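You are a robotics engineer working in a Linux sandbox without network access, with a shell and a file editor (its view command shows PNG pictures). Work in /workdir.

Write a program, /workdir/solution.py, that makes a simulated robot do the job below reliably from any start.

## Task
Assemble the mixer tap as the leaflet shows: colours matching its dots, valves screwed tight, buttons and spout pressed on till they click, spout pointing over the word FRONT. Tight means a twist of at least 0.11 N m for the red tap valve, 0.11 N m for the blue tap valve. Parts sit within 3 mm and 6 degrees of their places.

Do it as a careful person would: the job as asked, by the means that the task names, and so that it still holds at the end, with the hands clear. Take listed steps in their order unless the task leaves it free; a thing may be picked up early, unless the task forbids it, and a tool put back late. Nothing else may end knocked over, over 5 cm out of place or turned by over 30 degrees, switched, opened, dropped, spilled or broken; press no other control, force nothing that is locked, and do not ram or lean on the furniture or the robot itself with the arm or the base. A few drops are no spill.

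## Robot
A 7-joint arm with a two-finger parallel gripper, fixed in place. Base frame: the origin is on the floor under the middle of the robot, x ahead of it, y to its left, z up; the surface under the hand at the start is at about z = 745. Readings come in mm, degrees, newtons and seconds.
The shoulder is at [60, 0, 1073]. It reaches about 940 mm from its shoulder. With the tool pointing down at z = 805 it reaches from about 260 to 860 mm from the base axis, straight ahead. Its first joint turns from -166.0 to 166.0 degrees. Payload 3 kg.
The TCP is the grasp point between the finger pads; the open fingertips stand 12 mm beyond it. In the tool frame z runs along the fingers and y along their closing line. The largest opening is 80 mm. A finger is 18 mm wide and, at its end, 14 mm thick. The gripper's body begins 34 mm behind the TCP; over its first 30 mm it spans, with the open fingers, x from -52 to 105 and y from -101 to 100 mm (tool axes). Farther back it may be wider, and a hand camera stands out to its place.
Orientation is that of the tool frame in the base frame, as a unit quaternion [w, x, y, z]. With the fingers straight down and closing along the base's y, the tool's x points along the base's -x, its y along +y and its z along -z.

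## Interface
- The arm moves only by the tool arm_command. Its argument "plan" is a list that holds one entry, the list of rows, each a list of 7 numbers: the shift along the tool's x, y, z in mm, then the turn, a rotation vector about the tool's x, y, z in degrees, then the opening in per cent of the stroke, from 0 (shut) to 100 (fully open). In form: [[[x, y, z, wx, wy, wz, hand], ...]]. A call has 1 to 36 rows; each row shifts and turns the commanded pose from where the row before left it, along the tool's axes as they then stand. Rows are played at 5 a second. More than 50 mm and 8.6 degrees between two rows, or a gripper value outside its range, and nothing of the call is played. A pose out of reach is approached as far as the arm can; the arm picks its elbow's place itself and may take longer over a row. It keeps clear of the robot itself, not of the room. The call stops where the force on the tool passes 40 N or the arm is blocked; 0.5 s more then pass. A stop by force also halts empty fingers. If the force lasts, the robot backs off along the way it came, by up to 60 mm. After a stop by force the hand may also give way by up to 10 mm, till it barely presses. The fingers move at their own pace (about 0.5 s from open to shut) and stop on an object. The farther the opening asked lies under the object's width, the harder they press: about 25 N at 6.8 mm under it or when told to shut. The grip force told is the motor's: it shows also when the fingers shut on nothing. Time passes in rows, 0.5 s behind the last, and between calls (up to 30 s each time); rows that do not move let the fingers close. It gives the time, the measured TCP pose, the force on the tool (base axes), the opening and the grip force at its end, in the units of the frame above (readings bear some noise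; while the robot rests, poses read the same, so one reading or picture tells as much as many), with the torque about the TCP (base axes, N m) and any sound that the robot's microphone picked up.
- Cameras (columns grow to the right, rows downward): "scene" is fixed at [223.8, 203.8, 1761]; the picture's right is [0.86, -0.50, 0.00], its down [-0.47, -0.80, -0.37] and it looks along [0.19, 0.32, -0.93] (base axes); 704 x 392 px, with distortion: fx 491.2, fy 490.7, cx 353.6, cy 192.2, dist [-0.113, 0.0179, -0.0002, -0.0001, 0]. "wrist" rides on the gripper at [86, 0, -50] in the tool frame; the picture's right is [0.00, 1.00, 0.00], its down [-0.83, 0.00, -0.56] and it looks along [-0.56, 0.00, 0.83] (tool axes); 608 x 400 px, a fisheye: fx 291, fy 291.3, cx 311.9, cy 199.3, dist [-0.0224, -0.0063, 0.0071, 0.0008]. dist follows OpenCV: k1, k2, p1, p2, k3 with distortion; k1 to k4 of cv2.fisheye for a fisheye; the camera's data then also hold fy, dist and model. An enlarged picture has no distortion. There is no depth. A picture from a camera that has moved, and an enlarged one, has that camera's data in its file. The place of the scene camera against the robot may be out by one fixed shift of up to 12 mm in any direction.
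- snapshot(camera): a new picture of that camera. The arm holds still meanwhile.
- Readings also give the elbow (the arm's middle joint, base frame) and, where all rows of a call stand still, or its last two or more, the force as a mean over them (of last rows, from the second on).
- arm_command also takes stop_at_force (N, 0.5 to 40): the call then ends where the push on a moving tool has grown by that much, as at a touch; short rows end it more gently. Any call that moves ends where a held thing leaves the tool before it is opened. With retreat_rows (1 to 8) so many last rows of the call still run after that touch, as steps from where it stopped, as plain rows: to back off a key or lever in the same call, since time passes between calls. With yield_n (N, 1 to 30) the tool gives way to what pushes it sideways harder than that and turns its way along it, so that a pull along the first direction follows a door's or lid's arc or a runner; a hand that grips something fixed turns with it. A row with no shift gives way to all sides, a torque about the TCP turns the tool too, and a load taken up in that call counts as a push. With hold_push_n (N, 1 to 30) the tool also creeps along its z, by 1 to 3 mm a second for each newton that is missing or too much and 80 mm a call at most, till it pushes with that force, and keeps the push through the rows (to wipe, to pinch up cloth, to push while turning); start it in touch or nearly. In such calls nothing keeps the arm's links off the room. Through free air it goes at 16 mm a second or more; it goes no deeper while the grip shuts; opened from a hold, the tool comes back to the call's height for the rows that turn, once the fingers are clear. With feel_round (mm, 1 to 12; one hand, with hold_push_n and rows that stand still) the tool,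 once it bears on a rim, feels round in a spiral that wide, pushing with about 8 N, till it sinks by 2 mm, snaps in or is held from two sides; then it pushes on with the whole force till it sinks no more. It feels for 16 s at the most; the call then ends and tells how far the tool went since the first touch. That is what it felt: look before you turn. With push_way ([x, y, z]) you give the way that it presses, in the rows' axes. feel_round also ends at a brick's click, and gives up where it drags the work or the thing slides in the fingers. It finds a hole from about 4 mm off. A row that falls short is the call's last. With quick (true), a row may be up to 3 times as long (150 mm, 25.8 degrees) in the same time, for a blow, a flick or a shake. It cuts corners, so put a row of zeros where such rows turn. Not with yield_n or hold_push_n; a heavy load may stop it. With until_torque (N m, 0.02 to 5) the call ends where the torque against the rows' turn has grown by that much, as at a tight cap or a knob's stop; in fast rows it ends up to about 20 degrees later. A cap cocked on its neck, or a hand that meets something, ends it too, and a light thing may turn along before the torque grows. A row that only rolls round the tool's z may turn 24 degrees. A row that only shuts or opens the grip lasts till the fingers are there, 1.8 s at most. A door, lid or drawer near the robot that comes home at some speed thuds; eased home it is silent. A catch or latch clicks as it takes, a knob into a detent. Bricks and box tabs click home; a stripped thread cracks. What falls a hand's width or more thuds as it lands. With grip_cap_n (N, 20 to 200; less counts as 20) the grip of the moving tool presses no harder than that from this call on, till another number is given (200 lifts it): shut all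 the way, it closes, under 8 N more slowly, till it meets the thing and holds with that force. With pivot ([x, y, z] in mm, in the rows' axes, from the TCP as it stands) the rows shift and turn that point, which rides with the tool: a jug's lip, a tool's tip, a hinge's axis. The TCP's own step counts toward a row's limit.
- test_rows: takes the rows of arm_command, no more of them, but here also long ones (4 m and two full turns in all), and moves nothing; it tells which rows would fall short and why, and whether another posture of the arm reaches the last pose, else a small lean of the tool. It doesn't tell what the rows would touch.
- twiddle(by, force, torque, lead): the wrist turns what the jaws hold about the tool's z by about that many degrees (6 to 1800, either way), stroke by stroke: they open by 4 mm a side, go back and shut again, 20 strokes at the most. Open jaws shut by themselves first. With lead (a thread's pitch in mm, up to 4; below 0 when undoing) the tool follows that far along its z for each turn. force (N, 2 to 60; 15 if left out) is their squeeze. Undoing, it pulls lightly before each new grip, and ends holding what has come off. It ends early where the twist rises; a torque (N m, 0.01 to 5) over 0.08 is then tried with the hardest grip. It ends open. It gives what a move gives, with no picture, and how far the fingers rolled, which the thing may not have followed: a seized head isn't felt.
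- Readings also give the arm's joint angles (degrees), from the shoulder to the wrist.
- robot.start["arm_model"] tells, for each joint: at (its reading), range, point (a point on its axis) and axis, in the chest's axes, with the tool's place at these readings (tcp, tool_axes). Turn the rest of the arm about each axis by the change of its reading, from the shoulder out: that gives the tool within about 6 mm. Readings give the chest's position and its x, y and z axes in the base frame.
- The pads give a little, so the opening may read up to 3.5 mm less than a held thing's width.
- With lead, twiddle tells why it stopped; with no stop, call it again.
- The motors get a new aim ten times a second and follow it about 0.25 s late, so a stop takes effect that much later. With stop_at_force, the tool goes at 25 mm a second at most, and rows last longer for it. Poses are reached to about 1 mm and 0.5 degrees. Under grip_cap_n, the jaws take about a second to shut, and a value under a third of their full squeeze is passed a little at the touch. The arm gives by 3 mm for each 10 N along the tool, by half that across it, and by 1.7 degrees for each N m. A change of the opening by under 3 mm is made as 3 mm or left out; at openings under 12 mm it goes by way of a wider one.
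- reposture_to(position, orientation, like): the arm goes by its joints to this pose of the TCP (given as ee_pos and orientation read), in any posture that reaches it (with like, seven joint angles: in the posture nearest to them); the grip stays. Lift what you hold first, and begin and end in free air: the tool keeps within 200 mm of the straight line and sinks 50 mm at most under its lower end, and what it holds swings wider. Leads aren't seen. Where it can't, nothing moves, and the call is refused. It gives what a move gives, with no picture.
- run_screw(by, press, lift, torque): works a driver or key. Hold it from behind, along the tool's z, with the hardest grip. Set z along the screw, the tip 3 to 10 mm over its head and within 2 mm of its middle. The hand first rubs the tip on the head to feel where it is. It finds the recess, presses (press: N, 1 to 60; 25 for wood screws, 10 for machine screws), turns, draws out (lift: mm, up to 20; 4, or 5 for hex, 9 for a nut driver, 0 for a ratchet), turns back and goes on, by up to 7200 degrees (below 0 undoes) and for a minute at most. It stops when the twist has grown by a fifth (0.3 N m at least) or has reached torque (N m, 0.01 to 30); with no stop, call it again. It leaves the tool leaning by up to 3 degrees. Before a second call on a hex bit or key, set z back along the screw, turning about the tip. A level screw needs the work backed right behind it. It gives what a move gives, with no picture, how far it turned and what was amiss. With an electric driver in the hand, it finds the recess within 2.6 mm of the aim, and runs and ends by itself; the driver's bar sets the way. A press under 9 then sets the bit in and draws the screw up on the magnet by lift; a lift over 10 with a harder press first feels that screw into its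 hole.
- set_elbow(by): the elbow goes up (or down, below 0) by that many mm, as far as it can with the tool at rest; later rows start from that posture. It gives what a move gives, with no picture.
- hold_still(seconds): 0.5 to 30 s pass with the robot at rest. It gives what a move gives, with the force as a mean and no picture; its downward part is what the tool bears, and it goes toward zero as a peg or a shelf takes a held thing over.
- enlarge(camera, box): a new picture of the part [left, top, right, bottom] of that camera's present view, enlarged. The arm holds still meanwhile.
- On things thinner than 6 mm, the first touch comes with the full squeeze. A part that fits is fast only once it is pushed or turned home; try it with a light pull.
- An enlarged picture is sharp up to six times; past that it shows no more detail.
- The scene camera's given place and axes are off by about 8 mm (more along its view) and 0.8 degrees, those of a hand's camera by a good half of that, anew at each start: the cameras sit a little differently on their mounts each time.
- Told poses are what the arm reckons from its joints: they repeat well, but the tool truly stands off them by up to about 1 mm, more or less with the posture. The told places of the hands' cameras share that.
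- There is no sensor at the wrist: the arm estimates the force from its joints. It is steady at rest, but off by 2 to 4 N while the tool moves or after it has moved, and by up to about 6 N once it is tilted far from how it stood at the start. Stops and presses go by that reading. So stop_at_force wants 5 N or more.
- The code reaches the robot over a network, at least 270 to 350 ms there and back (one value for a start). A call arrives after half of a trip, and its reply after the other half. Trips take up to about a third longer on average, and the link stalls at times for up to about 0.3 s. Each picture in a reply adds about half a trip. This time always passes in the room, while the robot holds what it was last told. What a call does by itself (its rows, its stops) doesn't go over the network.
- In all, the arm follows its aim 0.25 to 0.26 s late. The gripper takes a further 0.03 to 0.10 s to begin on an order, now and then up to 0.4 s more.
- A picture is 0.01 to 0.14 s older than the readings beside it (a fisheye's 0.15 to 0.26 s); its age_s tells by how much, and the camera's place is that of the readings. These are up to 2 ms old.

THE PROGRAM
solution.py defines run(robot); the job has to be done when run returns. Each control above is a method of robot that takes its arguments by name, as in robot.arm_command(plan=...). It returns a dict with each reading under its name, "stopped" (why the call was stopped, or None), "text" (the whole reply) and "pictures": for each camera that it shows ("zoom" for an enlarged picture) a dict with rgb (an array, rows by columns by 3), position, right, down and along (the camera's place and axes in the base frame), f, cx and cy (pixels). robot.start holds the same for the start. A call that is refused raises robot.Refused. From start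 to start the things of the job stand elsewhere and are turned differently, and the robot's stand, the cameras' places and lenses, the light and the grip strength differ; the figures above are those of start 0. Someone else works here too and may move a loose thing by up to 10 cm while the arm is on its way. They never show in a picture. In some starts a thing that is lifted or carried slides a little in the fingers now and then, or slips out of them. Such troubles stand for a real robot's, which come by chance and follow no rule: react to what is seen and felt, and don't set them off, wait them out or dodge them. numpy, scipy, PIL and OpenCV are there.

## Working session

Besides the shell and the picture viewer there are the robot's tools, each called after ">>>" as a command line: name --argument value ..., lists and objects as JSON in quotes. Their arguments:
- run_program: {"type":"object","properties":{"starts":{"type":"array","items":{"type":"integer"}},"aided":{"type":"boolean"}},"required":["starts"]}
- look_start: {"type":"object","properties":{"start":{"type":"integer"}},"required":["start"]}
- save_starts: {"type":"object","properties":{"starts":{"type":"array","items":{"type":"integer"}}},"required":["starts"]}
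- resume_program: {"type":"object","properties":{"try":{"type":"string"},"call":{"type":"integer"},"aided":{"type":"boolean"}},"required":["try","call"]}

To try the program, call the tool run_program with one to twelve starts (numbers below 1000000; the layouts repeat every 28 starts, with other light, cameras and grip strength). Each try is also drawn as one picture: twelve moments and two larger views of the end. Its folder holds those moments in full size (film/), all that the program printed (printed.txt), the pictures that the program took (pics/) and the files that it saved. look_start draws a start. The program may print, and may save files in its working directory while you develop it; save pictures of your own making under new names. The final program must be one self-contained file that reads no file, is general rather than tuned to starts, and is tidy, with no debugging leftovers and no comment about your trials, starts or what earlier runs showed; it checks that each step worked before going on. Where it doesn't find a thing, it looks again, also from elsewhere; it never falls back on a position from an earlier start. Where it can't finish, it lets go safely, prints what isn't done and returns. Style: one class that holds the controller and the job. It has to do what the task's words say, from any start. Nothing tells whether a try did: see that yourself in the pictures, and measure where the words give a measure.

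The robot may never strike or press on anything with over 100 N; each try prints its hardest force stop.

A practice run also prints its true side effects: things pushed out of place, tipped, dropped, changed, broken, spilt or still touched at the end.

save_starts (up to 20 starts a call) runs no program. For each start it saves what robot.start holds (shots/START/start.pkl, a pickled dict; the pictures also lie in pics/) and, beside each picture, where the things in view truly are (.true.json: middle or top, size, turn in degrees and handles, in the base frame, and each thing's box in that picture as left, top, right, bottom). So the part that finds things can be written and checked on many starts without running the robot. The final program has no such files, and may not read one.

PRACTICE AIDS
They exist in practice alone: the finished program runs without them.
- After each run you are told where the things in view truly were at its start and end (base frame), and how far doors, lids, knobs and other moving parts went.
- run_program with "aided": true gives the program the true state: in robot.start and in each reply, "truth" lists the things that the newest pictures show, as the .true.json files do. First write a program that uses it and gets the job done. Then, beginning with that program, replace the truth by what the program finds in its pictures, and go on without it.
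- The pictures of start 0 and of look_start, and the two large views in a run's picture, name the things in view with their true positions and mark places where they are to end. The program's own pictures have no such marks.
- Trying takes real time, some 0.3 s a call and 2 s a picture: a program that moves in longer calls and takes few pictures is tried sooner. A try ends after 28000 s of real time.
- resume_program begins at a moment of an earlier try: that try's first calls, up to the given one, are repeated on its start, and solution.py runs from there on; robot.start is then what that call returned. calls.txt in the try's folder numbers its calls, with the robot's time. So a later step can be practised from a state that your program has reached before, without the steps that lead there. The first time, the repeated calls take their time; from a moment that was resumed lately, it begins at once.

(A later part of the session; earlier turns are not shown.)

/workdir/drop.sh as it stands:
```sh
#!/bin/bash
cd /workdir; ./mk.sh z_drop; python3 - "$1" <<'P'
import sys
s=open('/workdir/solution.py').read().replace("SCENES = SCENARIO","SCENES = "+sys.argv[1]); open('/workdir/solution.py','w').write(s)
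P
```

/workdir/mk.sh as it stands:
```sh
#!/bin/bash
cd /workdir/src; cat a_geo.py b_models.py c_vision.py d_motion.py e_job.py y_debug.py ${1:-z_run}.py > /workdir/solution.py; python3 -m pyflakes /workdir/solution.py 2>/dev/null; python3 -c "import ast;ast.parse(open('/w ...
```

```bash
cd /workdir && cat src/a_geo.py src/b_models.py
```

```text
"""Assembles the mixer tap: valves, shrouds, cross handles, buttons, spout.

Things are found by fitting the outlines of small 3-D models to pictures of the
wrist camera. Lengths are in mm, angles in degrees, poses are 4 x 4 matrices.
"""
from itertools import product
from types import SimpleNamespace as Record

import cv2
import numpy as np
from scipy import ndimage
from scipy.optimize import least_squares
from scipy.spatial import cKDTree
from scipy.spatial.transform import Rotation

X, Y, UP = np.eye(3)
inverse = np.linalg.inv


def length(v):
    return np.linalg.norm(v, axis=-1)


def unit(v):
    return v / np.maximum(length(v), 1e-9)[..., None]


def turn(vector):
    return Rotation.from_rotvec(vector, degrees=True).as_matrix()


def turn_of(matrix):
    return Rotation.from_matrix(matrix[:3, :3]).as_rotvec(degrees=True)


def swing(a, b):
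    """The shortest turn that takes direction a to direction b, as a vector."""
    return unit(np.cross(a, b)) * angle(a, b)


def angle(a, b):
    return np.degrees(np.arccos(np.clip(a @ b, -1, 1)))


def heading(v):
    return np.degrees(np.arctan2(v[1], v[0]))


def wrap(degrees, period=360):
    return (degrees + period / 2) % period - period / 2


def frame(at=(0, 0, 0), axes=np.eye(3)):
    pose = np.eye(4)
    pose[:3, :3], pose[:3, 3] = axes, at
    return pose


def put(pose, points):
    return np.asarray(points, float) @ pose[:3, :3].T + pose[:3, 3]


def shifted(pose, change):
    """The pose after a shift and a turn about its own origin, both in base axes."""
    return frame(pose[:3, 3] + change[:3], turn(change[3:]) @ pose[:3, :3])


def raised(pose, height):
    return frame(pose[:3, 3] + height * UP, pose[:3, :3])


def ways_of(*sizes, axes=np.eye(3), pivot=(0, 0, 0)):
    """Ways of changing a pose: shifts along the axes and turns about them, of these sizes.
    The turns go round the pivot, which is counted from the pose's origin."""
    both = np.kron(np.eye(2), axes[:3, :3])
    ways = np.array([both[:, k] * size for k, size in enumerate(sizes) if size])
    ways[:, :3] += np.cross(pivot, np.radians(ways[:, 3:]))
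    return ways


def pointing(yaw, lean=0.0):
    """Tool axes: fingers down, camera side toward yaw, fingers leaning to that side."""
    return turn(yaw * UP) @ np.diag([1.0, -1, -1]) @ turn(lean * Y)


def lathe(profile, at=(0, 0, 0), axis=UP):
    """A turned solid. Profile rows: radius, height, and 1 where a rim shows."""
    radius, height, rim = np.array(profile, float).T
    return Record(radius=radius, height=height, rim=rim, at=np.array(at, float), axis=unit(axis))


def pipe(path, radius):
    path = np.array(path, float)
    return [lathe([(radius, 0, 0), (radius, length(b - a), 0)], a, b - a)
            for a, b in zip(path, path[1:])]


def ring(radius, at, axis=UP, count=48):
    """Corners of a closed polygon round an axis."""
    arc = np.linspace(0, 2 * np.pi, count + 1)[:, None]
    side = unit(np.cross(Y, axis) if abs(axis[1]) < 0.9 else X)
    return at + radius * (np.cos(arc) * side + np.sin(arc) * np.cross(axis, side))


def lid(low, high):
    """A grid of points on the top of a box."""
    xs, ys = (np.linspace(a, b, int((b - a) / 8) + 2) for a, b in zip(low[:2], high[:2]))
    return np.array([(x, y, high[2]) for x in xs for y in ys])


def model(solids=(), lines=(), boxes=(), paint=(), step=1.0):
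    """Samples the fixed edges, the curved skin and the hull of a thing."""
    lines, edges, skin = list(lines), [], []
    for s in solids:
        lines += [ring(r, s.at + h * s.axis, s.axis)
                  for r, h, rim in zip(s.radius, s.height, s.rim) if rim]
        for r, h, dr, dh in zip(s.radius, s.height, np.diff(s.radius), np.diff(s.height)):
            count = max(1, round(np.hypot(dr, dh) / step))
            skin += [[*(s.at + (h + k * dh) * s.axis), *s.axis, r + k * dr, dr / dh]
                     for k in (np.arange(count) + 0.5) / count if dh > 0.05]
    for line in map(np.array, lines):
        run = np.r_[0, np.cumsum(length(np.diff(line, axis=0)))]
        for d in np.arange(step / 2, run[-1], step):
            k = np.searchsorted(run, d) - 1
            along = unit(line[k + 1] - line[k])
            edges.append([*(line[k] + (d - run[k]) * along), *along])
    edges, skin = np.reshape(edges, (-1, 6)), np.reshape(skin, (-1, 8))
    hull = np.concatenate([edges[::4, :3], *(ring(s[6], s[:3], s[3:6], 12) for s in skin[::4]),
                           *(lid(*box) for box in boxes)])
    return Record(solids=solids, boxes=np.reshape(boxes, (-1, 2, 3)), paint=dict(paint), edges=edges, skin=skin,
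                  hull=hull, middle=(hull.min(0) + hull.max(0)) / 2, size=np.ptp(hull, axis=0).max())


def joined(thing, other, pose):
    """One model of two things; the pose is that of the other in the first."""
    def moved(rows):
        return np.c_[put(pose, rows[:, :3]), rows[:, 3:6] @ pose[:3, :3].T, rows[:, 6:]]

    solids = [Record(**{**vars(s), "at": put(pose, s.at), "axis": pose[:3, :3] @ s.axis}) for s in other.solids]
    return Record(**{**vars(thing), "solids": thing.solids + solids, "edges": np.r_[thing.edges, moved(other.edges)],
                     "skin": np.r_[thing.skin, moved(other.skin)], "hull": np.r_[thing.hull, put(pose, other.hull)]})


def inside(thing, points):
    within = np.zeros(points.shape[:-1], bool)
    for s in thing.solids:
        height = (points - s.at) @ s.axis
        radius = length(points - s.at - height[..., None] * s.axis)
        within |= radius < np.interp(height, s.height, s.radius, 0, 0) - 0.25
    for low, high in thing.boxes:
        within |= ((points > low) & (points < high)).all(-1)
    return within


def hidden(thing, points, eye):
    """Tells for each point whether the thing stands between it and the eye."""
    return inside(thing, points[:, None] + unit(eye - points)[:, None] * np.geomspace(0.7, 160, 48)[:, None]).any(1)


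def outline(thing, eye):
    """Points and tangents of the thing's edges and of its silhouettes as seen from the eye."""
    middle, axis, radius, slope = np.split(thing.skin, [3, 6, 7], axis=1)
    above = ((eye - middle) * axis).sum(1, keepdims=True)
    aside = eye - middle - above * axis
    cosine = (radius + slope * above) / np.maximum(length(aside)[:, None], 1e-6)
    rows = [thing.edges]
    for sine in np.sqrt(np.maximum(1 - cosine ** 2, 0)) * np.array([1, -1])[:, None, None]:
        out = cosine * unit(aside) + sine * np.cross(axis, unit(aside))
        point = middle + radius * out
        rows.append(np.c_[point, unit(np.cross(out - slope * axis, eye - point))][sine[:, 0] != 0])
    return np.concatenate(rows)


def valve_model(colour):
    corners = ring(10.9, 0 * UP, count=6)
    return model(
        [lathe([(7.3, -18, 1), (7.3, -10, 0), (8.3, -10, 0), (9.3, -9, 1), (9.3, 0, 0),
                (12, 0, 1), (12, 2, 1), (9.4, 2, 0), (9.4, 16, 0), (9, 16, 0), (9, 21.5, 0),
                (8, 22.5, 1), (4, 22.5, 0), (4, 51, 1), (3.2, 52, 1)])],
        [corners + 16 * UP] + [[c + 2 * UP, c + 16 * UP] for c in corners[:6]],
        paint={colour: ring(9.05, 18.5 * UP)})


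def button_model(colour):
    return model([lathe([(10.5, 0, 1), (10.5, 11, 1), (7, 13.2, 0), (0.1, 14, 0)])],
                 paint={colour: np.r_[ring(10.55, 5 * UP), ring(9.5, 11.8 * UP)]})


def shroud_model():
    return model([lathe([(18.4, 0, 1), (18.4, 2, 0), (16.5, 10, 0), (16.5, 24.5, 0), (14, 27, 1)])],
                 [ring(4.75, 27.05 * UP)])


def handle_model():
    arm = [(4, 12, 0), (4, 19.5, 0), (5.8, 22.5, 0), (5.8, 26, 0), (3.3, 29, 1)]
    return model([lathe([(11.1, 0, 0), (12.5, 1.4, 0), (12.5, 14.6, 0), (11.1, 16, 1)])]
                 + [lathe(arm, 8 * UP, way) for way in (X, Y, -X, -Y)],
                 [ring(5.4, 16.05 * UP)])


def spout_model():
    """Origin under the collar; the outlet lies toward -x."""
    arc = np.linspace(0, np.pi / 2, 6)
    path = ([(0, 0, 16)] + [(34 * np.cos(a) - 34, 0, 66.2 + 34 * np.sin(a)) for a in arc]
            + [(-115.2 - 20 * np.sin(a), 0, 80.2 + 20 * np.cos(a)) for a in arc] + [(-135.2, 0, 62)])
    return model(pipe(path, 11) + [
        lathe([(9.5, -18, 1), (9.5, 0, 0), (15.9, 0, 1), (15.9, 10.8, 1), (11, 16, 1)]),
        lathe([(12, 47, 1), (12, 62, 1)], (-135.2, 0, 0))], step=2)


def column_model(outer, face, bore, at=0 * UP):
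    """A socket column, from its top face down."""
    return ([lathe([(outer, -25, 0), (outer, face - outer, 1), (face, 0, 1)], at)],
            [ring(bore, at + 0.05 * UP)])


def body_model():
    """Origin on the table; FRONT lies toward -x, the red side toward +y."""
    solids, lines, paint = [], [], {}
    for colour, y in (("red", 90), ("blue", -90)):
        column, bore = column_model(20.9, 18.9, 10.7, np.array([0, y, 62]))
        dot = np.array([-41, y, 12.3])
        solids += column
        lines += bore + [ring(9, dot)]
        paint[colour] = ring(5, dot)
    column, bore = column_model(18, 16, 11, 70 * UP)
    boxes = [((-55, -140, 0), (55, 140, 12)), ((-21, -111, 12), (21, 111, 37)), ((-12, -70, 37), (12, 70, 54))]
    return model(solids + column, lines + bore, boxes, paint, step=1.5)


def finger_model(opening):
    """The fingers in the tool frame, with the borders of their dark pads."""
    lines, boxes = [], []
    for side in (1, -1):
        def at(x, y, z):
            return np.array([x, side * (opening / 2 + y), z])
        lines += [[at(8.6, 0.8, -5.8), at(8.6, 7.5, -5.8)], [at(-8.6, 0.8, -5.8), at(-8.6, 7, -5.8)],
                  [at(8.6, 9.4, -5), at(8.6, 9.6, 8)]]
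        boxes += [np.sort([at(-8.4, 0, -5.6), at(8.4, 15, 12)], axis=0),
                  np.sort([at(-10, 12, -36), at(10, 40, -8)], axis=0)]
    return model(lines=lines, boxes=boxes, step=0.4)


def hand_boxes(opening):
    """Boxes in the tool frame that hold the hand, its camera and the wrist, with a margin."""
    boxes = [((-24, -105, -112), (24, 105, -32)), ((-56, -20, -91), (-24, 20, -46)),
             ((70, -16, -90), (108, 16, -34)), ((24, -16, -90), (70, 16, -55)),
             ((-47, -47, -150), (47, 47, -105)), ((-95, -95, -260), (95, 95, -150))]
    for width, inner, outer, back, front in ((9.2, -1, 16, -6, 12.7), (11, 2, 26, -20, -6), (13, 8, 40, -32, -20)):
        boxes += [((-width, side * (opening / 2 + inner), back), (width, side * (opening / 2 + outer), front))
                  for side in (1, -1)]
    return np.sort(np.array(boxes, float), axis=1)


def corners(boxes):
    return np.array([box[pick, range(3)] for box in boxes for pick in np.ndindex(2, 2, 2)])


def stance(thing, tilt, spin=0):
    """The pose in which the thing rests on the origin when it is spun about its z, then tilted about x."""
    axes = turn(tilt * X) @ turn(spin * UP)
    return frame(-np.r_[(axes @ thing.middle)[:2], (thing.hull @ axes[2]).min()], axes)


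# The wrist camera's told pose in the tool frame; its axes are right, down, along.
MOUNT = frame((86.2, 0, -50.5), turn(-34.2 * Y) @ turn(90 * UP))
EDGE_WAYS = 12
SHOULDER = np.array([60, 0, 1073])
TABLE = 745
BOARD = 26
BODY = body_model()
# The room behind the body that is left to the leaflet.
BACKDROP = np.array([(150 + 0.7 * z, y, z) for y in range(-160, 340, 15) for z in range(10, 270, 15)])
# Toward this side of straight ahead the hand leans when it turns a fallen part upright.
SLANT = -50

# seat: height on the body; rest: height on the holder; grip: the TCP's place in an upright part and
# width: the opening there; holds: places and directions of the stretches where a fallen part is gripped,
# first the one to stand it up by; rims and halt: how far above its seat it has a rim to pass and stops
# sliding on; period: symmetry of turning; stances: tilts and spins at which it may come to rest.
ANY_TILT = [(tilt, 0) for tilt in (0, 22, 45, 68, 92, 115, 138, 160, 180)]
KINDS = {
    "valve": dict(holder=0, seat=62, rest=0, grip=(0, 0, 20.5), width=18.4, rims=(18,), halt=5.5, period=60,
                  holds=((15 * UP, UP), (42 * UP, UP), (-8 * UP, UP)),
                  stances=[(tilt, 0) for tilt in (0, 18, 38, 58, 78, 99, 120)]),
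    "shroud": dict(holder=0, seat=62, rest=0, grip=(0, 0, 23), width=33, rims=(52, 27), halt=0, period=0,
                   holds=((18 * UP, UP),), stances=ANY_TILT),
    "handle": dict(holder=1, seat=89, rest=2, grip=(0, 0, 13), width=57.3, rims=(25,), halt=0, period=90,
                   holds=((8 * UP, X), (8 * UP, Y)),
                   stances=[(0, 0)] + [(tilt, spin) for tilt in (20, 42, 75) for spin in (0, 45)]),
    "button": dict(holder=0, seat=106, rest=0, grip=(0, 0, 13.5), width=20.2, rims=(10,), halt=6, period=0,
                   holds=((7 * UP, UP),), stances=ANY_TILT),
    "spout": dict(holder=1, seat=70, rest=0, grip=(-54, 0, 103), width=21.4, rims=(18,), halt=1, period=360,
                  holds=((48 * UP, UP), ((-54, 0, 100), X), ((-95, 0, 100), X)),
                  stances=[(10, 90)] + [(side * tilt, spin) for side in (1, -1)
                                        for tilt, spin in ((92, 0), (112, 0), (72, 0), (92, 16), (92, -16))]),
}


def parts():
    """The parts in the leaflet's order."""
    shroud, handle = shroud_model(), handle_model()
    sides = (("red", 1), ("blue", -1))
    listed = ([(f"{colour} valve", side, valve_model(colour)) for colour, side in sides]
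              + [(f"{colour} side's shroud", side, shroud) for colour, side in sides]
              + [(f"{colour} side's handle", side, handle) for colour, side in sides]
              + [(f"{colour} button", side, button_model(colour)) for colour, side in sides]
              + [("spout", 0, spout_model())])
    return [Record(name=name, kind=name.split()[-1], side=side, model=thing, pose=None, stray=False,
                   lead=None, on_tap=None, misses=[], fixed=False, fast=False, done=False,
                   **KINDS[name.split()[-1]]) for name, side, thing in listed]


class Trouble(Exception):
    """A step did not work out."""


class MixerTapJob:
    def __init__(self, robot):
        self.robot = robot
        self.chance = np.random.default_rng(1)
        self.camera_fix = np.zeros(6)
        self.white = np.ones(3, np.float32)
        self.reading = robot.start
        self.lens = self.develop(robot.start["pictures"]["wrist"])
        self.tool = self.measured()
        self.jaws = 80.0
        self.snapped = False
        self.tap = BODY
        self.body = None
        self.ahead = 0.0
        self.outlook = 0.0
        self.records = []
        self.boards = []
        self.post = np.zeros((0, 3))
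        self.pulled = 0.0
        self.held = None
        self.parts = parts()
```

```bash
cd /workdir && cat src/c_vision.py src/y_debug.py; cat lg.sh; ls runs
```

```text
    # ---------------------------------------------------------------- seeing

    def develop(self, picture):
        """Turns a picture into maps of edge strength, one for each edge direction."""
        rgb = np.asarray(picture["rgb"], np.uint8)
        axes = np.array([picture[k] for k in ("right", "down", "along")]).T
        told = frame(picture["position"], Rotation.from_matrix(axes).as_matrix())
        tone = np.log(rgb.astype(np.float32) + 24)

        def slopes(blur):
            soft = cv2.GaussianBlur(tone, (0, 0), blur)
            gx, gy = cv2.Sobel(soft, -1, 1, 0) / 8, cv2.Sobel(soft, -1, 0, 1) / 8
            return (gx * gx).sum(2), (gx * gy).sum(2), (gy * gy).sum(2)

        def across(square, way):
            c, s = np.float32(np.cos(way)), np.float32(np.sin(way))
            return np.sqrt(np.maximum(square[0] * c * c + 2 * square[1] * c * s + square[2] * s * s, 0))

        fine, broad = slopes(1.1), slopes(3.5)
        floor = 0.006 + 2 * np.median(np.sqrt(fine[0] + fine[2]))
        edges = []
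        for way in np.arange(EDGE_WAYS) * np.pi / EDGE_WAYS:
            sharp = np.maximum(across(fine, way) - 0.7 * across(fine, way + np.pi / 2) - across(broad, way), 0)
            edges.append(np.uint8(255 * sharp / (sharp + floor) + 0.5))
        return Record(rgb=rgb, told=told, hand=told @ inverse(MOUNT), f=picture["f"], dist=picture.get("dist"),
                      centre=np.array([picture["cx"], picture["cy"]]), extent=np.array(rgb.shape[1::-1]),
                      edges=np.array(edges), spread=0, widened=None,
                      fingers=finger_model(self.reading["opening"]))

    def camera(self, shot, fix=None):
        fix = self.camera_fix if fix is None else fix
        return shot.told @ frame(fix[:3], turn(fix[3:]))

    def eye(self, shot):
        return self.camera(shot)[:3, 3]

    @staticmethod
    def fisheye(shot, off_axis):
        return off_axis * np.polyval([*shot.dist[::-1], 1], off_axis ** 2)

    def project(self, shot, points, fix=None):
        v = put(inverse(self.camera(shot, fix)), points)
        if shot.dist is None:
            return shot.centre + shot.f * v[..., :2] / np.maximum(v[..., 2:], 1)
        off_axis = np.arctan2(length(v[..., :2]), v[..., 2])[..., None]
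        return shot.centre + shot.f * unit(v[..., :2]) * self.fisheye(shot, off_axis)

    def ground(self, shot, pixels, height):
        """The points at that height which the pixels show."""
        offset = (pixels - shot.centre) / shot.f
        if shot.dist is not None:
            table = np.linspace(0, 1.4, 200)
            offset = unit(offset) * np.tan(np.interp(length(offset), self.fisheye(shot, table), table))[:, None]
        rays = np.c_[offset, np.ones(len(offset))] @ self.camera(shot)[:3, :3].T
        return self.eye(shot) + rays * (height - self.eye(shot)[2]) / np.minimum(rays[:, 2:], -0.05)

    def in_view(self, shot, points):
        pixel = self.project(shot, points)
        return ((pixel > 3) & (pixel < shot.extent - 4)).all(-1)

    def tint(self, shot, colour):
        """How far each pixel has the colour, from 0 to 1."""
        r, g, b = cv2.split(cv2.GaussianBlur(shot.rgb, (0, 0), 0.8) / self.white + 6)
        if colour == "wood":
            return np.clip(np.minimum(r / b - 1.25, g / b - 1.1) / 0.1, 0, 1)
        return np.clip((r / np.maximum(g, b) - 1.45) / 0.4 if colour == "red" else (b / r - 1.15) / 0.25, 0, 1)

    def patches(self, shot, colour, height, least, most):
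        """Rectangles round the patches of a colour, taken to lie at that height, with sides in range."""
        mask = np.uint8(self.tint(shot, colour) > 0.5)
        if colour == "wood":
            mask = cv2.morphologyEx(mask, cv2.MORPH_OPEN, np.ones((5, 5), np.uint8))
        found = []
        for border in cv2.findContours(mask, cv2.RETR_EXTERNAL, cv2.CHAIN_APPROX_NONE)[0]:
            middle, sides, yaw = cv2.minAreaRect(np.float32(self.ground(shot, border[:, 0], height)[:, :2]))
            if least < min(sides) and max(sides) < most:
                half = np.r_[sides, 0] / 2
                found.append(Record(at=np.r_[middle, height],
                                    hull=put(frame([*middle, height], turn(yaw * UP)), lid(-half, half))))
        return found

    def changes(self, before, now):
        """Spots of the table that differ between two pictures from the same place, as (strength, spot) pairs."""
        grid = put(self.body, np.mgrid[-330:270:2, -600:560:2, 8:9][..., 0].transpose(1, 2, 0))
        old, new = (cv2.remap(cv2.GaussianBlur(np.log(shot.rgb + np.float32(24)), (0, 0), 0.7),
                              np.float32(self.project(shot, grid)), None, cv2.INTER_LINEAR) for shot in (before, now))
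        new -= cv2.GaussianBlur(new - old, (0, 0), 20)
        gap = np.maximum(new - cv2.dilate(old, None), cv2.erode(old, None) - new).max(2)
        valid = (self.in_view(now, grid) & (length(self.project(now, grid) - now.centre) < 0.97 * now.f)
                 & (np.abs(length((grid - SHOULDER)[..., :2]) - 620) < 300))
        heat = cv2.GaussianBlur(np.maximum(gap - 0.04, 0) * valid, (0, 0), 4)
        peaks = (heat == cv2.dilate(heat, np.ones((25, 25)))) & (heat > 0.015)
        return list(zip(heat[peaks], grid[peaks]))

    def contour(self, shot, thing, pose, cover=()):
        """The thing's outline as the picture should show it at that pose."""
        eye = self.eye(shot)
        rows = outline(thing, put(inverse(pose), eye))
        framed = self.in_view(shot, put(pose, rows[:, :3]))
        rows = rows[framed][~hidden(thing, rows[framed, :3], put(inverse(pose), eye))]
        local, points = rows[:, :3], put(pose, rows[:, :3])
        pixel = self.project(shot, points)
        along = unit(self.project(shot, put(pose, local + 0.2 * rows[:, 3:])) - pixel)
        seen = np.ones(len(rows), bool)
        for other, place in (*cover, (shot.fingers, shot.hand)):
            if other is not thing:
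                seen &= ~hidden(other, put(inverse(place), points), put(inverse(place), eye))
        normal = along[:, ::-1] * [1, -1]
        way = np.round(np.arctan2(normal[:, 1], normal[:, 0]) / np.pi * EDGE_WAYS).astype(int)
        scale = length(self.project(shot, points + self.camera(shot)[:3, 0]) - pixel)
        return Record(local=local[seen], points=points[seen], pixel=pixel[seen], normal=normal[seen],
                      way=way[seen] % EDGE_WAYS, scale=scale[seen],
                      share=framed.mean() * seen.sum() / max(len(seen), 1))

    def rate(self, shot, thing, pose, changes, slack, cover=(), most=260, share=0.0):
        """Rates changes of the pose, from 0 to 1, by the edges that lie within slack of the outline."""
        line = self.contour(shot, thing, pose, cover)
        if len(line.way) < 12 or line.share < share:
            return np.zeros(len(changes))
        spread = max(1, int(2 ** np.round(np.log2(slack * np.median(line.scale)))))
        if spread != shot.spread:
            disc = cv2.getStructuringElement(cv2.MORPH_ELLIPSE, (2 * (spread // 2) + 1,) * 2)
            shot.widened = np.array([cv2.GaussianBlur(cv2.dilate(e, disc), (0, 0), spread / 2) for e in shot.edges])
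            shot.spread = spread

        def pixels(points, some):
            moved = points + some[:, None, :3]
            if some[:, 3:].any():
                moved += np.cross(np.radians(some[:, None, 3:]), points - pose[:3, 3])
            at = np.clip(self.project(shot, moved) + 0.5, 0, shot.extent - 1).astype(int)
            return at[..., 1], at[..., 0]

        picked = np.linspace(0, len(line.way) - 1, min(most, len(line.way))).astype(int)
        score = np.concatenate([shot.widened[(line.way[picked], *pixels(line.points[picked], some))].mean(1)
                                for some in np.array_split(changes, len(changes) // 500 + 1)]) / 255
        eye = put(inverse(pose), self.eye(shot))
        for colour, spots in thing.paint.items():
            spots = put(pose, spots[~hidden(thing, spots, eye) & self.in_view(shot, put(pose, spots))][::2])
            if len(spots):
                score *= 0.4 + 0.6 * np.minimum(2 * self.tint(shot, colour)[pixels(spots, changes)].mean(1), 1)
        return score

    def search(self, shots, thing, pose, ways, cover=()):
        """The best pose within about one unit of each of the given ways of changing it."""
        reach = length(ways[:, :3]) + np.radians(length(ways[:, 3:])) * thing.size / 3
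        tries = self.chance.uniform(-1, 1, (3000, len(ways)))
        tries[0] = 0
        for slack in np.geomspace(np.clip(reach.max() / 8, 0.4, 2), 0.25, 5):
            score = sum(self.rate(shot, thing, pose, tries @ ways, slack, cover) for shot in shots)
            best = tries[np.argsort(-score)[:25]]
            tries = np.repeat(best, 50, axis=0)
            tries[1:] += self.chance.normal(0, 0.7 * slack, tries[1:].shape) / np.minimum(reach, 6)
        return shifted(pose, best[0] @ ways)

    def trace(self, shot, thing, pose, window, cover=()):
        """Pairs each point of the outline with the nearest strong edge across it."""
        line = self.contour(shot, thing, pose, cover)
        steps = np.linspace(-1, 1, 31)
        span = np.maximum(window * line.scale, 1.5)
        probe = line.pixel[:, None] + (span[:, None] * steps)[..., None] * line.normal[:, None]
        ways = np.broadcast_to(line.way[:, None], probe.shape[:2])
        strength = ndimage.map_coordinates(shot.edges, [ways, probe[..., 1], probe[..., 0]], float, order=1) / 255
        peak = steps[(strength * (1 - 0.5 * steps ** 2)).argmax(1)]
        strength *= np.abs(steps - peak[:, None]) * span[:, None] < 1.6
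        weight = strength ** 4 + 1e-12
        line.pixel = (probe * weight[..., None]).sum(1) / weight.sum(1)[:, None]
        line.weight = strength.max(1)
        return line

    def misfit(self, shot, line, pose, fix=None):
        gap = self.project(shot, put(pose, line.local), fix) - line.pixel
        return (gap * line.normal).sum(1) / line.scale * line.weight

    def settle(self, shots, thing, pose, ways, cover=()):
        """Fits the pose to the edges of all the pictures; gives it with a score from 0 to 1."""
        for window in (1.0, 0.6, 0.4):
            lines = [(shot, self.trace(shot, thing, pose, window, cover)) for shot in shots]

            def misfits(amounts):
                moved = shifted(pose, amounts @ ways)
                return np.concatenate([self.misfit(*pair, moved) for pair in lines] + [0.3 * amounts])

            fit = least_squares(misfits, np.zeros(len(ways)), loss="cauchy", f_scale=0.1, max_nfev=12)
            pose = shifted(pose, fit.x @ ways)
        return pose, np.mean([self.rate(shot, thing, pose, np.zeros((1, 6)), 0.25, cover) for shot in shots])

    def match(self, shot, thing, pose, ways, cover=()):
        return self.settle([shot], thing, self.search([shot], thing, pose, ways, cover), ways, cover)

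    def leeway(self, thing, pose, shift, tilt, depth=0, shot=None):
        """Ways of moving a thing freely about its middle, and along a picture's line of sight."""
        middle = put(pose, thing.middle)
        tilt *= min(1, 80 / thing.size)
        round_part = all(abs(s.axis[2]) == 1 for s in thing.solids)
        ways = ways_of(shift, shift, shift, tilt, tilt, 0 if round_part else tilt, axes=pose,
                       pivot=middle - pose[:3, 3])
        return np.vstack([ways, np.r_[depth * unit(middle - self.eye(shot)), 0, 0, 0]]) if depth else ways

    def in_tap(self, thing, pose):
        """Whether the thing would overlap the tap at that pose."""
        return inside(self.tap, put(inverse(self.body) @ pose, thing.hull[thing.hull[:, 2] > 0][::3])).mean() > 0.1

    def distinct(self, thing, rated, count, apart):
        """The best of the (score, pose) pairs that are unlike each other and clear of the tap."""
        picked = []
        for _, pose in sorted(rated, key=lambda pair: -pair[0]):
            if len(picked) < count and all(
                    length(pose[:3, 3] - p[:3, 3]) > apart or length(turn_of(inverse(p) @ pose)) > 3 * apart
                    for p in picked) and not self.in_tap(thing, pose):
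                picked.append(pose)
        return picked

    def scan(self, shot, thing, rest, middles, span, period, count):
        """Finds a thing that rests in a given way round some points; gives (pose, score) pairs, the best first."""
        step = max(2.5, thing.size / 45)
        yaws = np.arange(0, max(period, 1), min(15, np.degrees(4 * step / thing.size)))
        tiles = max(1, round(span / max(45, thing.size / (4 if span > 100 else 2))))

        def peaks(pose, reach, count):
            across = np.arange(-reach, reach + 0.1, min(step, reach / 3))
            changes = np.array([[x, y, 0, 0, 0, 0] for x in across for y in across])
            score = self.rate(shot, thing, pose, changes, 0.7 * step, most=70, share=0.4)
            for _ in range(count):
                yield score.max(), shifted(pose, changes[score.argmax()])
                score[length(changes - changes[score.argmax()]) < 20] = 0

        rough, found = [], []
        for middle, (i, j), yaw in product(middles, np.ndindex(tiles, tiles), yaws):
            tile = middle + span * ((2 * np.array([i, j, 0]) + 1) / tiles - 1) * [1, 1, 0]
            rough += peaks(frame(tile, turn(yaw * UP)) @ rest, span / tiles, 2)
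        finer = [next(peaks(pose, 1.5 * step, 1)) for pose in self.distinct(thing, rough, 10 * count, step)]
        for pose in self.distinct(thing, finer, count, 3 * step):
            ways = ways_of(2 * step, 2 * step, 0, 0, 0, period and min(15, np.degrees(4 * step / thing.size)),
                           pivot=pose[:3, :3] @ thing.middle)
            pose, score = self.match(shot, thing, pose, ways)
            found.append((pose, score * min(1, self.contour(shot, thing, pose).share / 0.7)))
        return sorted(found, key=lambda pair: -pair[1])

    def pin_down(self, shots, thing, pose):
        """Climbs from a rough pose of a thing that may lie anyhow to the best one for two pictures."""
        start = self.search(shots[1:], thing, pose, self.leeway(thing, pose, 1, 6, 18, shots[0]))
        pose, score = self.settle(shots, thing, start, self.leeway(thing, start, 2, 5))
        for _ in range(6 if score > 0.2 else 0):
            start = self.search(shots, thing, pose, self.leeway(thing, pose, 2, 16, 6, shots[0]))
            other, better = self.settle(shots, thing, start, self.leeway(thing, start, 2, 5))
            if better < score + 0.01:
                break
            pose, score = other, better
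        return pose, score
    def log(self, *words):
        np.set_printoptions(precision=2, suppress=True, linewidth=400)
        def tidy(w):
            if isinstance(w, (float, np.floating)): return round(float(w), 2)
            if isinstance(w, np.ndarray): return np.round(w.astype(float), 2).tolist()
            if isinstance(w, (list, tuple)): return [tidy(x) for x in w]
            return w
        import resource
        if words[0] == "DONE": words += (resource.getrusage(resource.RUSAGE_SELF).ru_maxrss // 1024, "MB")
        print("%6.1f" % self.reading["t"], *[tidy(w) for w in words], file=open("log.txt", "a"))

    def show(self, shot, thing, pose):
        import pickle
        self.count = getattr(self, "count", 0) + 1
        im = shot.rgb[..., ::-1].astype(np.uint8).copy()
        for q in self.contour(shot, thing, pose).pixel:
            cv2.circle(im, tuple(int(round(16 * x)) for x in q), 12, (0, 255, 0), -1, cv2.LINE_AA, 4)
        cv2.imwrite("v%03d.jpg" % self.count, im)
        d = {k: v for k, v in vars(shot).items() if k not in ("edges", "widened", "fingers")}
        d["opening"] = float(2 * np.abs(shot.fingers.boxes[0][:, 1]).min())
        d["rgb"] = cv2.imencode(".png", shot.rgb.astype(np.uint8))[1]
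        pickle.dump(dict(shot=d, pose=pose, fix=self.camera_fix, white=self.white, body=self.body, truth=getattr(self.robot, "truth", None)), open("v%03d.pkl" % self.count, "wb"))
        truth = getattr(self.robot, "truth", None) or []
        near = [t for t in truth if "centre" in t and length(np.array(t["centre"]) - pose[:3, 3]) < 120]
        near = sorted(near, key=lambda t: length(np.array(t["centre"])[:2] - pose[:2, 3]))[:1]
        return "v%03d" % self.count + "".join(" <%s %s y%s t%s>" % (t["name"], t["centre"], t.get("yaw"), t.get("tilt")) for t in near)

#!/bin/bash
# lg.sh run from to [exclude]
python3 - "$@" <<'P'
import sys,re
run=sys.argv[1]; a=float(sys.argv[2]) if len(sys.argv)>2 else 0; b=float(sys.argv[3]) if len(sys.argv)>3 else 1e9
ex=(sys.argv[4] if len(sys.argv)>4 else "aside|press|boards|view|stock|body|fingers|every row").split('|')
for l in open('/workdir/runs/%s/log.txt'%run):
    m=re.search(r'[\d.]+',l); t=float(m.group())
    if not a<=t<=b or any(' '+e+' ' in l[:34] for e in ex): continue
    l=re.sub(r'(-?\d{3})\.\d+',r'\1',l.strip()); l=l.replace(', ',',').replace('tap ','').replace('index ','').replace('cross ','')
    print(l[:185])
P
002_start1
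004_start3
005_start7
006_start12
007_start12
008_start12
009_start12
010_start12
011_start12
012_start12
013_start12
014_start12
015_start12
016_start12
017_start12
018_start0
018_start15
018_start21
018_start7
019_start0
019_start1
019_start10
019_start11
019_start15
019_start2
019_start3
019_start4
019_start5
019_start6
019_start8
019_start9
020_start12
021_start1
021_start15
021_start4
021_start5
022_start4
023_start1
023_start15
023_start4
023_start5
024_start0
024_start1
024_start10
024_start2
024_start3
024_start7
024_start8
024_start9
```

```bash
cd /workdir && cp -r src dev/src_v2b && ./drop.sh '[(("spout",),1,1)]' && python3 dev/lint.py
```

```text
unknown self. set()
unused methods set()
unused attrs set()
undefined set()
unused top set()
long lines [1411, 1415, 1426, 1446, 1447]
```

>>> run_program --starts '[1,2,3,7,8,15]' --aided true

```text
start 1: the program ran to its end; ended at 140 s after 59 calls; force stops 0; side effects: none; picture: runs/025_start1/film.png
truly, at the start (base frame, mm): tap shroud middle [294.0, 686.0, 784.0], turned -38.0 degrees; cross handle middle [782.0, 150.0, 781.0], turned -41.0 degrees; tap shroud middle [231.0, 736.0, 784.0], turned -38.0 degrees; cross handle middle [845.0, 222.0, 781.0], turned -41.0 degrees; red tap valve middle [254.0, 635.0, 788.0], turned -38.0 degrees; red index button middle [269.0, 783.0, 778.0], turned -38.0 degrees; blue tap valve middle [191.0, 685.0, 788.0], turned -38.0 degrees; blue index button middle [331.0, 733.0, 778.0], turned -38.0 degrees; tap spout middle [749.0, 257.0, 819.0], turned -41.0 degrees; tap body middle [537.0, 403.0, 780.0], turned -45.0 degrees; mixer tap leaflet middle [655.0, 640.0, 878.0], turned -47.0 degrees; spout holder middle [788.0, 225.0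, 781.0], turned -41.0 degrees
truly, at the end (base frame, mm): tap shroud middle [294.0, 686.0, 784.0], turned -38.0 degrees; cross handle middle [782.0, 150.0, 781.0], turned -41.0 degrees; tap shroud middle [231.0, 736.0, 784.0], turned -38.0 degrees; cross handle middle [845.0, 222.0, 781.0], turned -41.0 degrees; red tap valve middle [254.0, 635.0, 788.0], turned -38.0 degrees; red index button middle [269.0, 783.0, 778.0], turned -38.0 degrees; blue tap valve middle [191.0, 685.0, 788.0], turned -38.0 degrees; blue index button middle [331.0, 733.0, 778.0], turned -38.0 degrees; tap spout middle [491.0, 356.0, 862.0], turned -45.0 degrees; tap body middle [537.0, 403.0, 780.0], turned -45.0 degrees; mixer tap leaflet middle [655.0, 640.0, 878.0], turned -47.0 degrees; spout holder middle [788.0, 225.0, 781.0], turned -41.0 degrees
Trying again: the spout slipped out of the fingers.
Not done: red valve, blue valve, red side's shroud, blue side's shroud, red side's handle, blue side's handle, red button, blue button.

start 2: the program ran to its end; ended at 142 s after 60 calls; force stops 0; side effects: none; picture: runs/025_start2/film.png
truly, at the start (base frame, mm): tap shroud middle [307.0, 674.0, 784.0], turned -50.0 degrees; cross handle middle [750.0, 170.0, 781.0], turned -45.0 degrees; tap shroud middle [255.0, 735.0, 784.0], turned -50.0 degrees; cross handle middle [817.0, 237.0, 781.0], turned -45.0 degrees; red tap valve middle [257.0, 632.0, 788.0], turned -50.0 degrees; red index button middle [301.0, 774.0, 778.0], turned -50.0 degrees; blue tap valve middle [205.0, 693.0, 788.0], turned -50.0 degrees; blue index button middle [352.0, 713.0, 778.0], turned -50.0 degrees; tap spout middle [724.0, 278.0, 819.0], turned -45.0 degrees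; valve holder middle [277.0, 701.0, 758.0], turned -50.0 degrees
truly, at the end (base frame, mm): tap shroud middle [307.0, 674.0, 784.0], turned -50.0 degrees; cross handle middle [750.0, 170.0, 781.0], turned -45.0 degrees; tap shroud middle [255.0, 735.0, 784.0], turned -50.0 degrees; cross handle middle [817.0, 237.0, 781.0], turned -45.0 degrees; red tap valve middle [257.0, 632.0, 788.0], turned -50.0 degrees; red index button middle [301.0, 774.0, 778.0], turned -50.0 degrees; blue tap valve middle [205.0, 693.0, 788.0], turned -50.0 degrees; blue index button middle [352.0, 713.0, 778.0], turned -50.0 degrees; tap spout middle [491.0, 356.0, 862.0], turned -45.0 degrees; tap body middle [537.0, 403.0, 780.0], turned -45.0 degrees; spout holder middle [760.0, 244.0, 781.0], turned -45.0 degrees; mixer tap leaflet middle [769.0, 592.0, 878.0], turned -39.0 degrees
Trying again: the spout slipped out of the fingers.
Not done: red valve, blue valve, red side's shroud, blue side's shroud, red side's handle, blue side's handle, red button, blue button.

start 3: the program ran to its end; ended at 355 s after 111 calls; force stops 0; side effects: none; picture: runs/025_start3/film.png
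truly, at the start (base frame, mm): tap shroud middle [323.0, 707.0, 784.0], turned -45.0 degrees; cross handle middle [785.0, 205.0, 781.0], turned -45.0 degrees; tap shroud middle [266.0, 763.0, 784.0], turned -45.0 degrees; cross handle middle [852.0, 272.0, 781.0], turned -45.0 degrees; red tap valve middle [277.0, 661.0, 788.0], turned -45.0 degrees; red index button middle [309.0, 806.0, 778.0], turned -45.0 degrees; blue tap valve middle [220.0, 717.0, 788.0], turned -45.0 degrees; blue index button middle [365.0, 749.0, 778.0], turned -45.0 degrees; tap spout middle [759.0, 314.0, 819.0], turned -45.0 degrees; valve holder middle [291.0, 731.0, 758.0], turned -45.0 degrees
truly, at the end (base frame, mm): tap shroud middle [323.0, 707.0, 784.0], turned -45.0 degrees; cross handle middle [786.0, 204.0, 781.0], turned -50.0 degrees; tap shroud middle [266.0, 763.0, 784.0], turned -45.0 degrees; cross handle middle [852.0, 272.0, 781.0], turned -45.0 degrees; red tap valve middle [277.0, 661.0, 788.0], turned -45.0 degrees; red index button middle [309.0, 806.0, 778.0], turned -45.0 degrees; blue tap valve middle [220.0, 717.0, 788.0], turned -45.0 degrees; blue index button middle [365.0, 749.0, 778.0], turned -45.0 degrees; tap spout middle [526.0, 392.0, 862.0], turned -45.0 degrees; tap body middle [573.0, 438.0, 780.0], turned -45.0 degrees; mixer tap leaflet middle [824.0, 563.0, 878.0], turned -48.0 degrees; spout holder middle [796.0, 279.0, 781.0], turned -45.0 degrees
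Trying again: the spout slipped out of the fingers.
Trying again: the spout is not where it was seen.
Not done: red valve, blue valve, red side's shroud, blue side's shroud, red side's handle, blue side's handle, red button, blue button.

start 7: the program ran to its end; ended at 1186 s after 312 calls; force stops 0; side effects: none; picture: runs/025_start7/film.png
truly, at the start (base frame, mm): tap shroud middle [301.0, 689.0, 784.0], turned -35.0 degrees; cross handle middle [750.0, 170.0, 781.0], turned -45.0 degrees; tap shroud middle [235.0, 734.0, 784.0], turned -35.0 degrees; cross handle middle [817.0, 237.0, 781.0], turned -45.0 degrees; red tap valve middle [264.0, 635.0, 788.0], turned -35.0 degrees; red index button middle [269.0, 784.0, 778.0], turned -35.0 degrees; blue tap valve middle [198.0, 681.0, 788.0], turned -35.0 degrees; blue index button middle [335.0, 738.0, 778.0], turned -35.0 degrees; tap spout middle [724.0, 278.0, 819.0], turned -45.0 degrees; tap body middle [537.0, 403.0, 780.0], turned -45.0 degrees; valve holder middle [265.0, 707.0, 758.0], turned -35.0 degrees
truly, at the end (base frame, mm): tap shroud middle [301.0, 689.0, 784.0], turned -35.0 degrees; cross handle middle [750.0, 170.0, 781.0], turned -45.0 degrees; cross handle middle [817.0, 237.0, 781.0], turned -45.0 degrees; red index button middle [269.0, 784.0, 778.0], turned -35.0 degrees; blue index button middle [335.0, 738.0, 778.0], turned -35.0 degrees; tap spout middle [490.0, 356.0, 862.0], turned -45.0 degrees; tap body middle [537.0, 403.0, 780.0], turned -45.0 degrees; mixer tap leaflet middle [736.0, 601.0, 878.0], turned -43.0 degrees; spout holder middle [760.0, 244.0, 781.0], turned -45.0 degrees
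Trying again: the spout slipped out of the fingers.
Trying again: the spout does not go on.
Trying again: the spout does not go on.
Not done: red valve, blue valve, red side's shroud, blue side's shroud, red side's handle, blue side's handle, red button, blue button.

start 8: the program ran to its end; ended at 449 s after 149 calls; force stops 0; side effects: none; picture: runs/025_start8/film.png
truly, at the start (base frame, mm): tap shroud middle [209.0, 749.0, 784.0], turned -37.0 degrees; cross handle middle [679.0, 240.0, 781.0], turned -45.0 degrees; tap shroud middle [145.0, 797.0, 784.0], turned -37.0 degrees; cross handle middle [746.0, 308.0, 781.0], turned -45.0 degrees; red tap valve middle [170.0, 697.0, 788.0], turned -37.0 degrees; red index button middle [181.0, 845.0, 778.0], turned -37.0 degrees; blue tap valve middle [106.0, 745.0, 788.0], turned -37.0 degrees; blue index button middle [245.0, 797.0, 778.0], turned -37.0 degrees; tap spout middle [653.0, 349.0, 819.0], turned -45.0 degrees
truly, at the end (base frame, mm): tap shroud middle [209.0, 749.0, 784.0], turned -37.0 degrees; cross handle middle [679.0, 240.0, 781.0], turned -45.0 degrees; tap shroud middle [145.0, 797.0, 784.0], turned -37.0 degrees; cross handle middle [746.0, 308.0, 781.0], turned -45.0 degrees; red tap valve middle [170.0, 697.0, 788.0], turned -37.0 degrees; red index button middle [181.0, 845.0, 778.0], turned -37.0 degrees; blue tap valve middle [106.0, 745.0, 788.0], turned -37.0 degrees; blue index button middle [245.0, 797.0, 778.0], turned -37.0 degrees; tap spout middle [420.0, 427.0, 862.0], turned -45.0 degrees; tap body middle [467.0, 474.0, 780.0], turned -45.0 degrees; mixer tap leaflet middle [668.0, 639.0, 878.0], turned -46.0 degrees; spout holder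 middle [689.0, 315.0, 781.0], turned -45.0 degrees
Trying again: the spout slipped out of the fingers.
Not done: red valve, blue valve, red side's shroud, blue side's shroud, red side's handle, blue side's handle, red button, blue button.

start 15: the program ran to its end; ended at 484 s after 160 calls; force stops 0; side effects: none; picture: runs/025_start15/film.png
truly, at the start (base frame, mm): tap shroud middle [743.0, 229.0, 784.0], turned -81.0 degrees; cross handle middle [700.0, -460.0, 781.0], turned -90.0 degrees; tap shroud middle [730.0, 308.0, 784.0], turned -81.0 degrees; cross handle middle [795.0, -460.0, 781.0], turned -90.0 degrees; red tap valve middle [679.0, 219.0, 788.0], turned -81.0 degrees; red index button middle [790.0, 318.0, 778.0], turned -81.0 degrees; blue tap valve middle [666.0, 298.0, 788.0], turned -81.0 degrees; blue index button middle [803.0, 239.0, 778.0], turned -81.0 degrees; tap spout middle [759.0, -365.0, 819.0], turned -90.0 degrees
truly, at the end (base frame, mm): tap shroud middle [743.0, 229.0, 784.0], turned -81.0 degrees; cross handle middle [675.0, -434.0, 781.0], turned -101.0 degrees; tap shroud middle [730.0, 308.0, 784.0], turned -81.0 degrees; cross handle middle [768.0, -451.0, 781.0], turned -101.0 degrees; red tap valve middle [679.0, 219.0, 788.0], turned -81.0 degrees; red index button middle [790.0, 318.0, 778.0], turned -81.0 degrees; blue tap valve middle [666.0, 298.0, 788.0], turned -81.0 degrees; blue index button middle [803.0, 239.0, 778.0], turned -81.0 degrees; tap spout middle [649.0, -145.0, 862.0], turned -90.0 degrees; tap body middle [715.0, -145.0, 780.0], turned -90.0 degrees; mixer tap leaflet middle [983.0, -119.0, 878.0], turned -93.0 degrees; spout holder middle [743.0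, -401.0, 781.0], turned -100.0 degrees
Trying again: the spout slipped out of the fingers.
Trying again: the spout slipped out of the fingers.
Not done: red valve, blue valve, red side's shroud, blue side's shroud, red side's handle, blue side's handle, red button, blue button.
```

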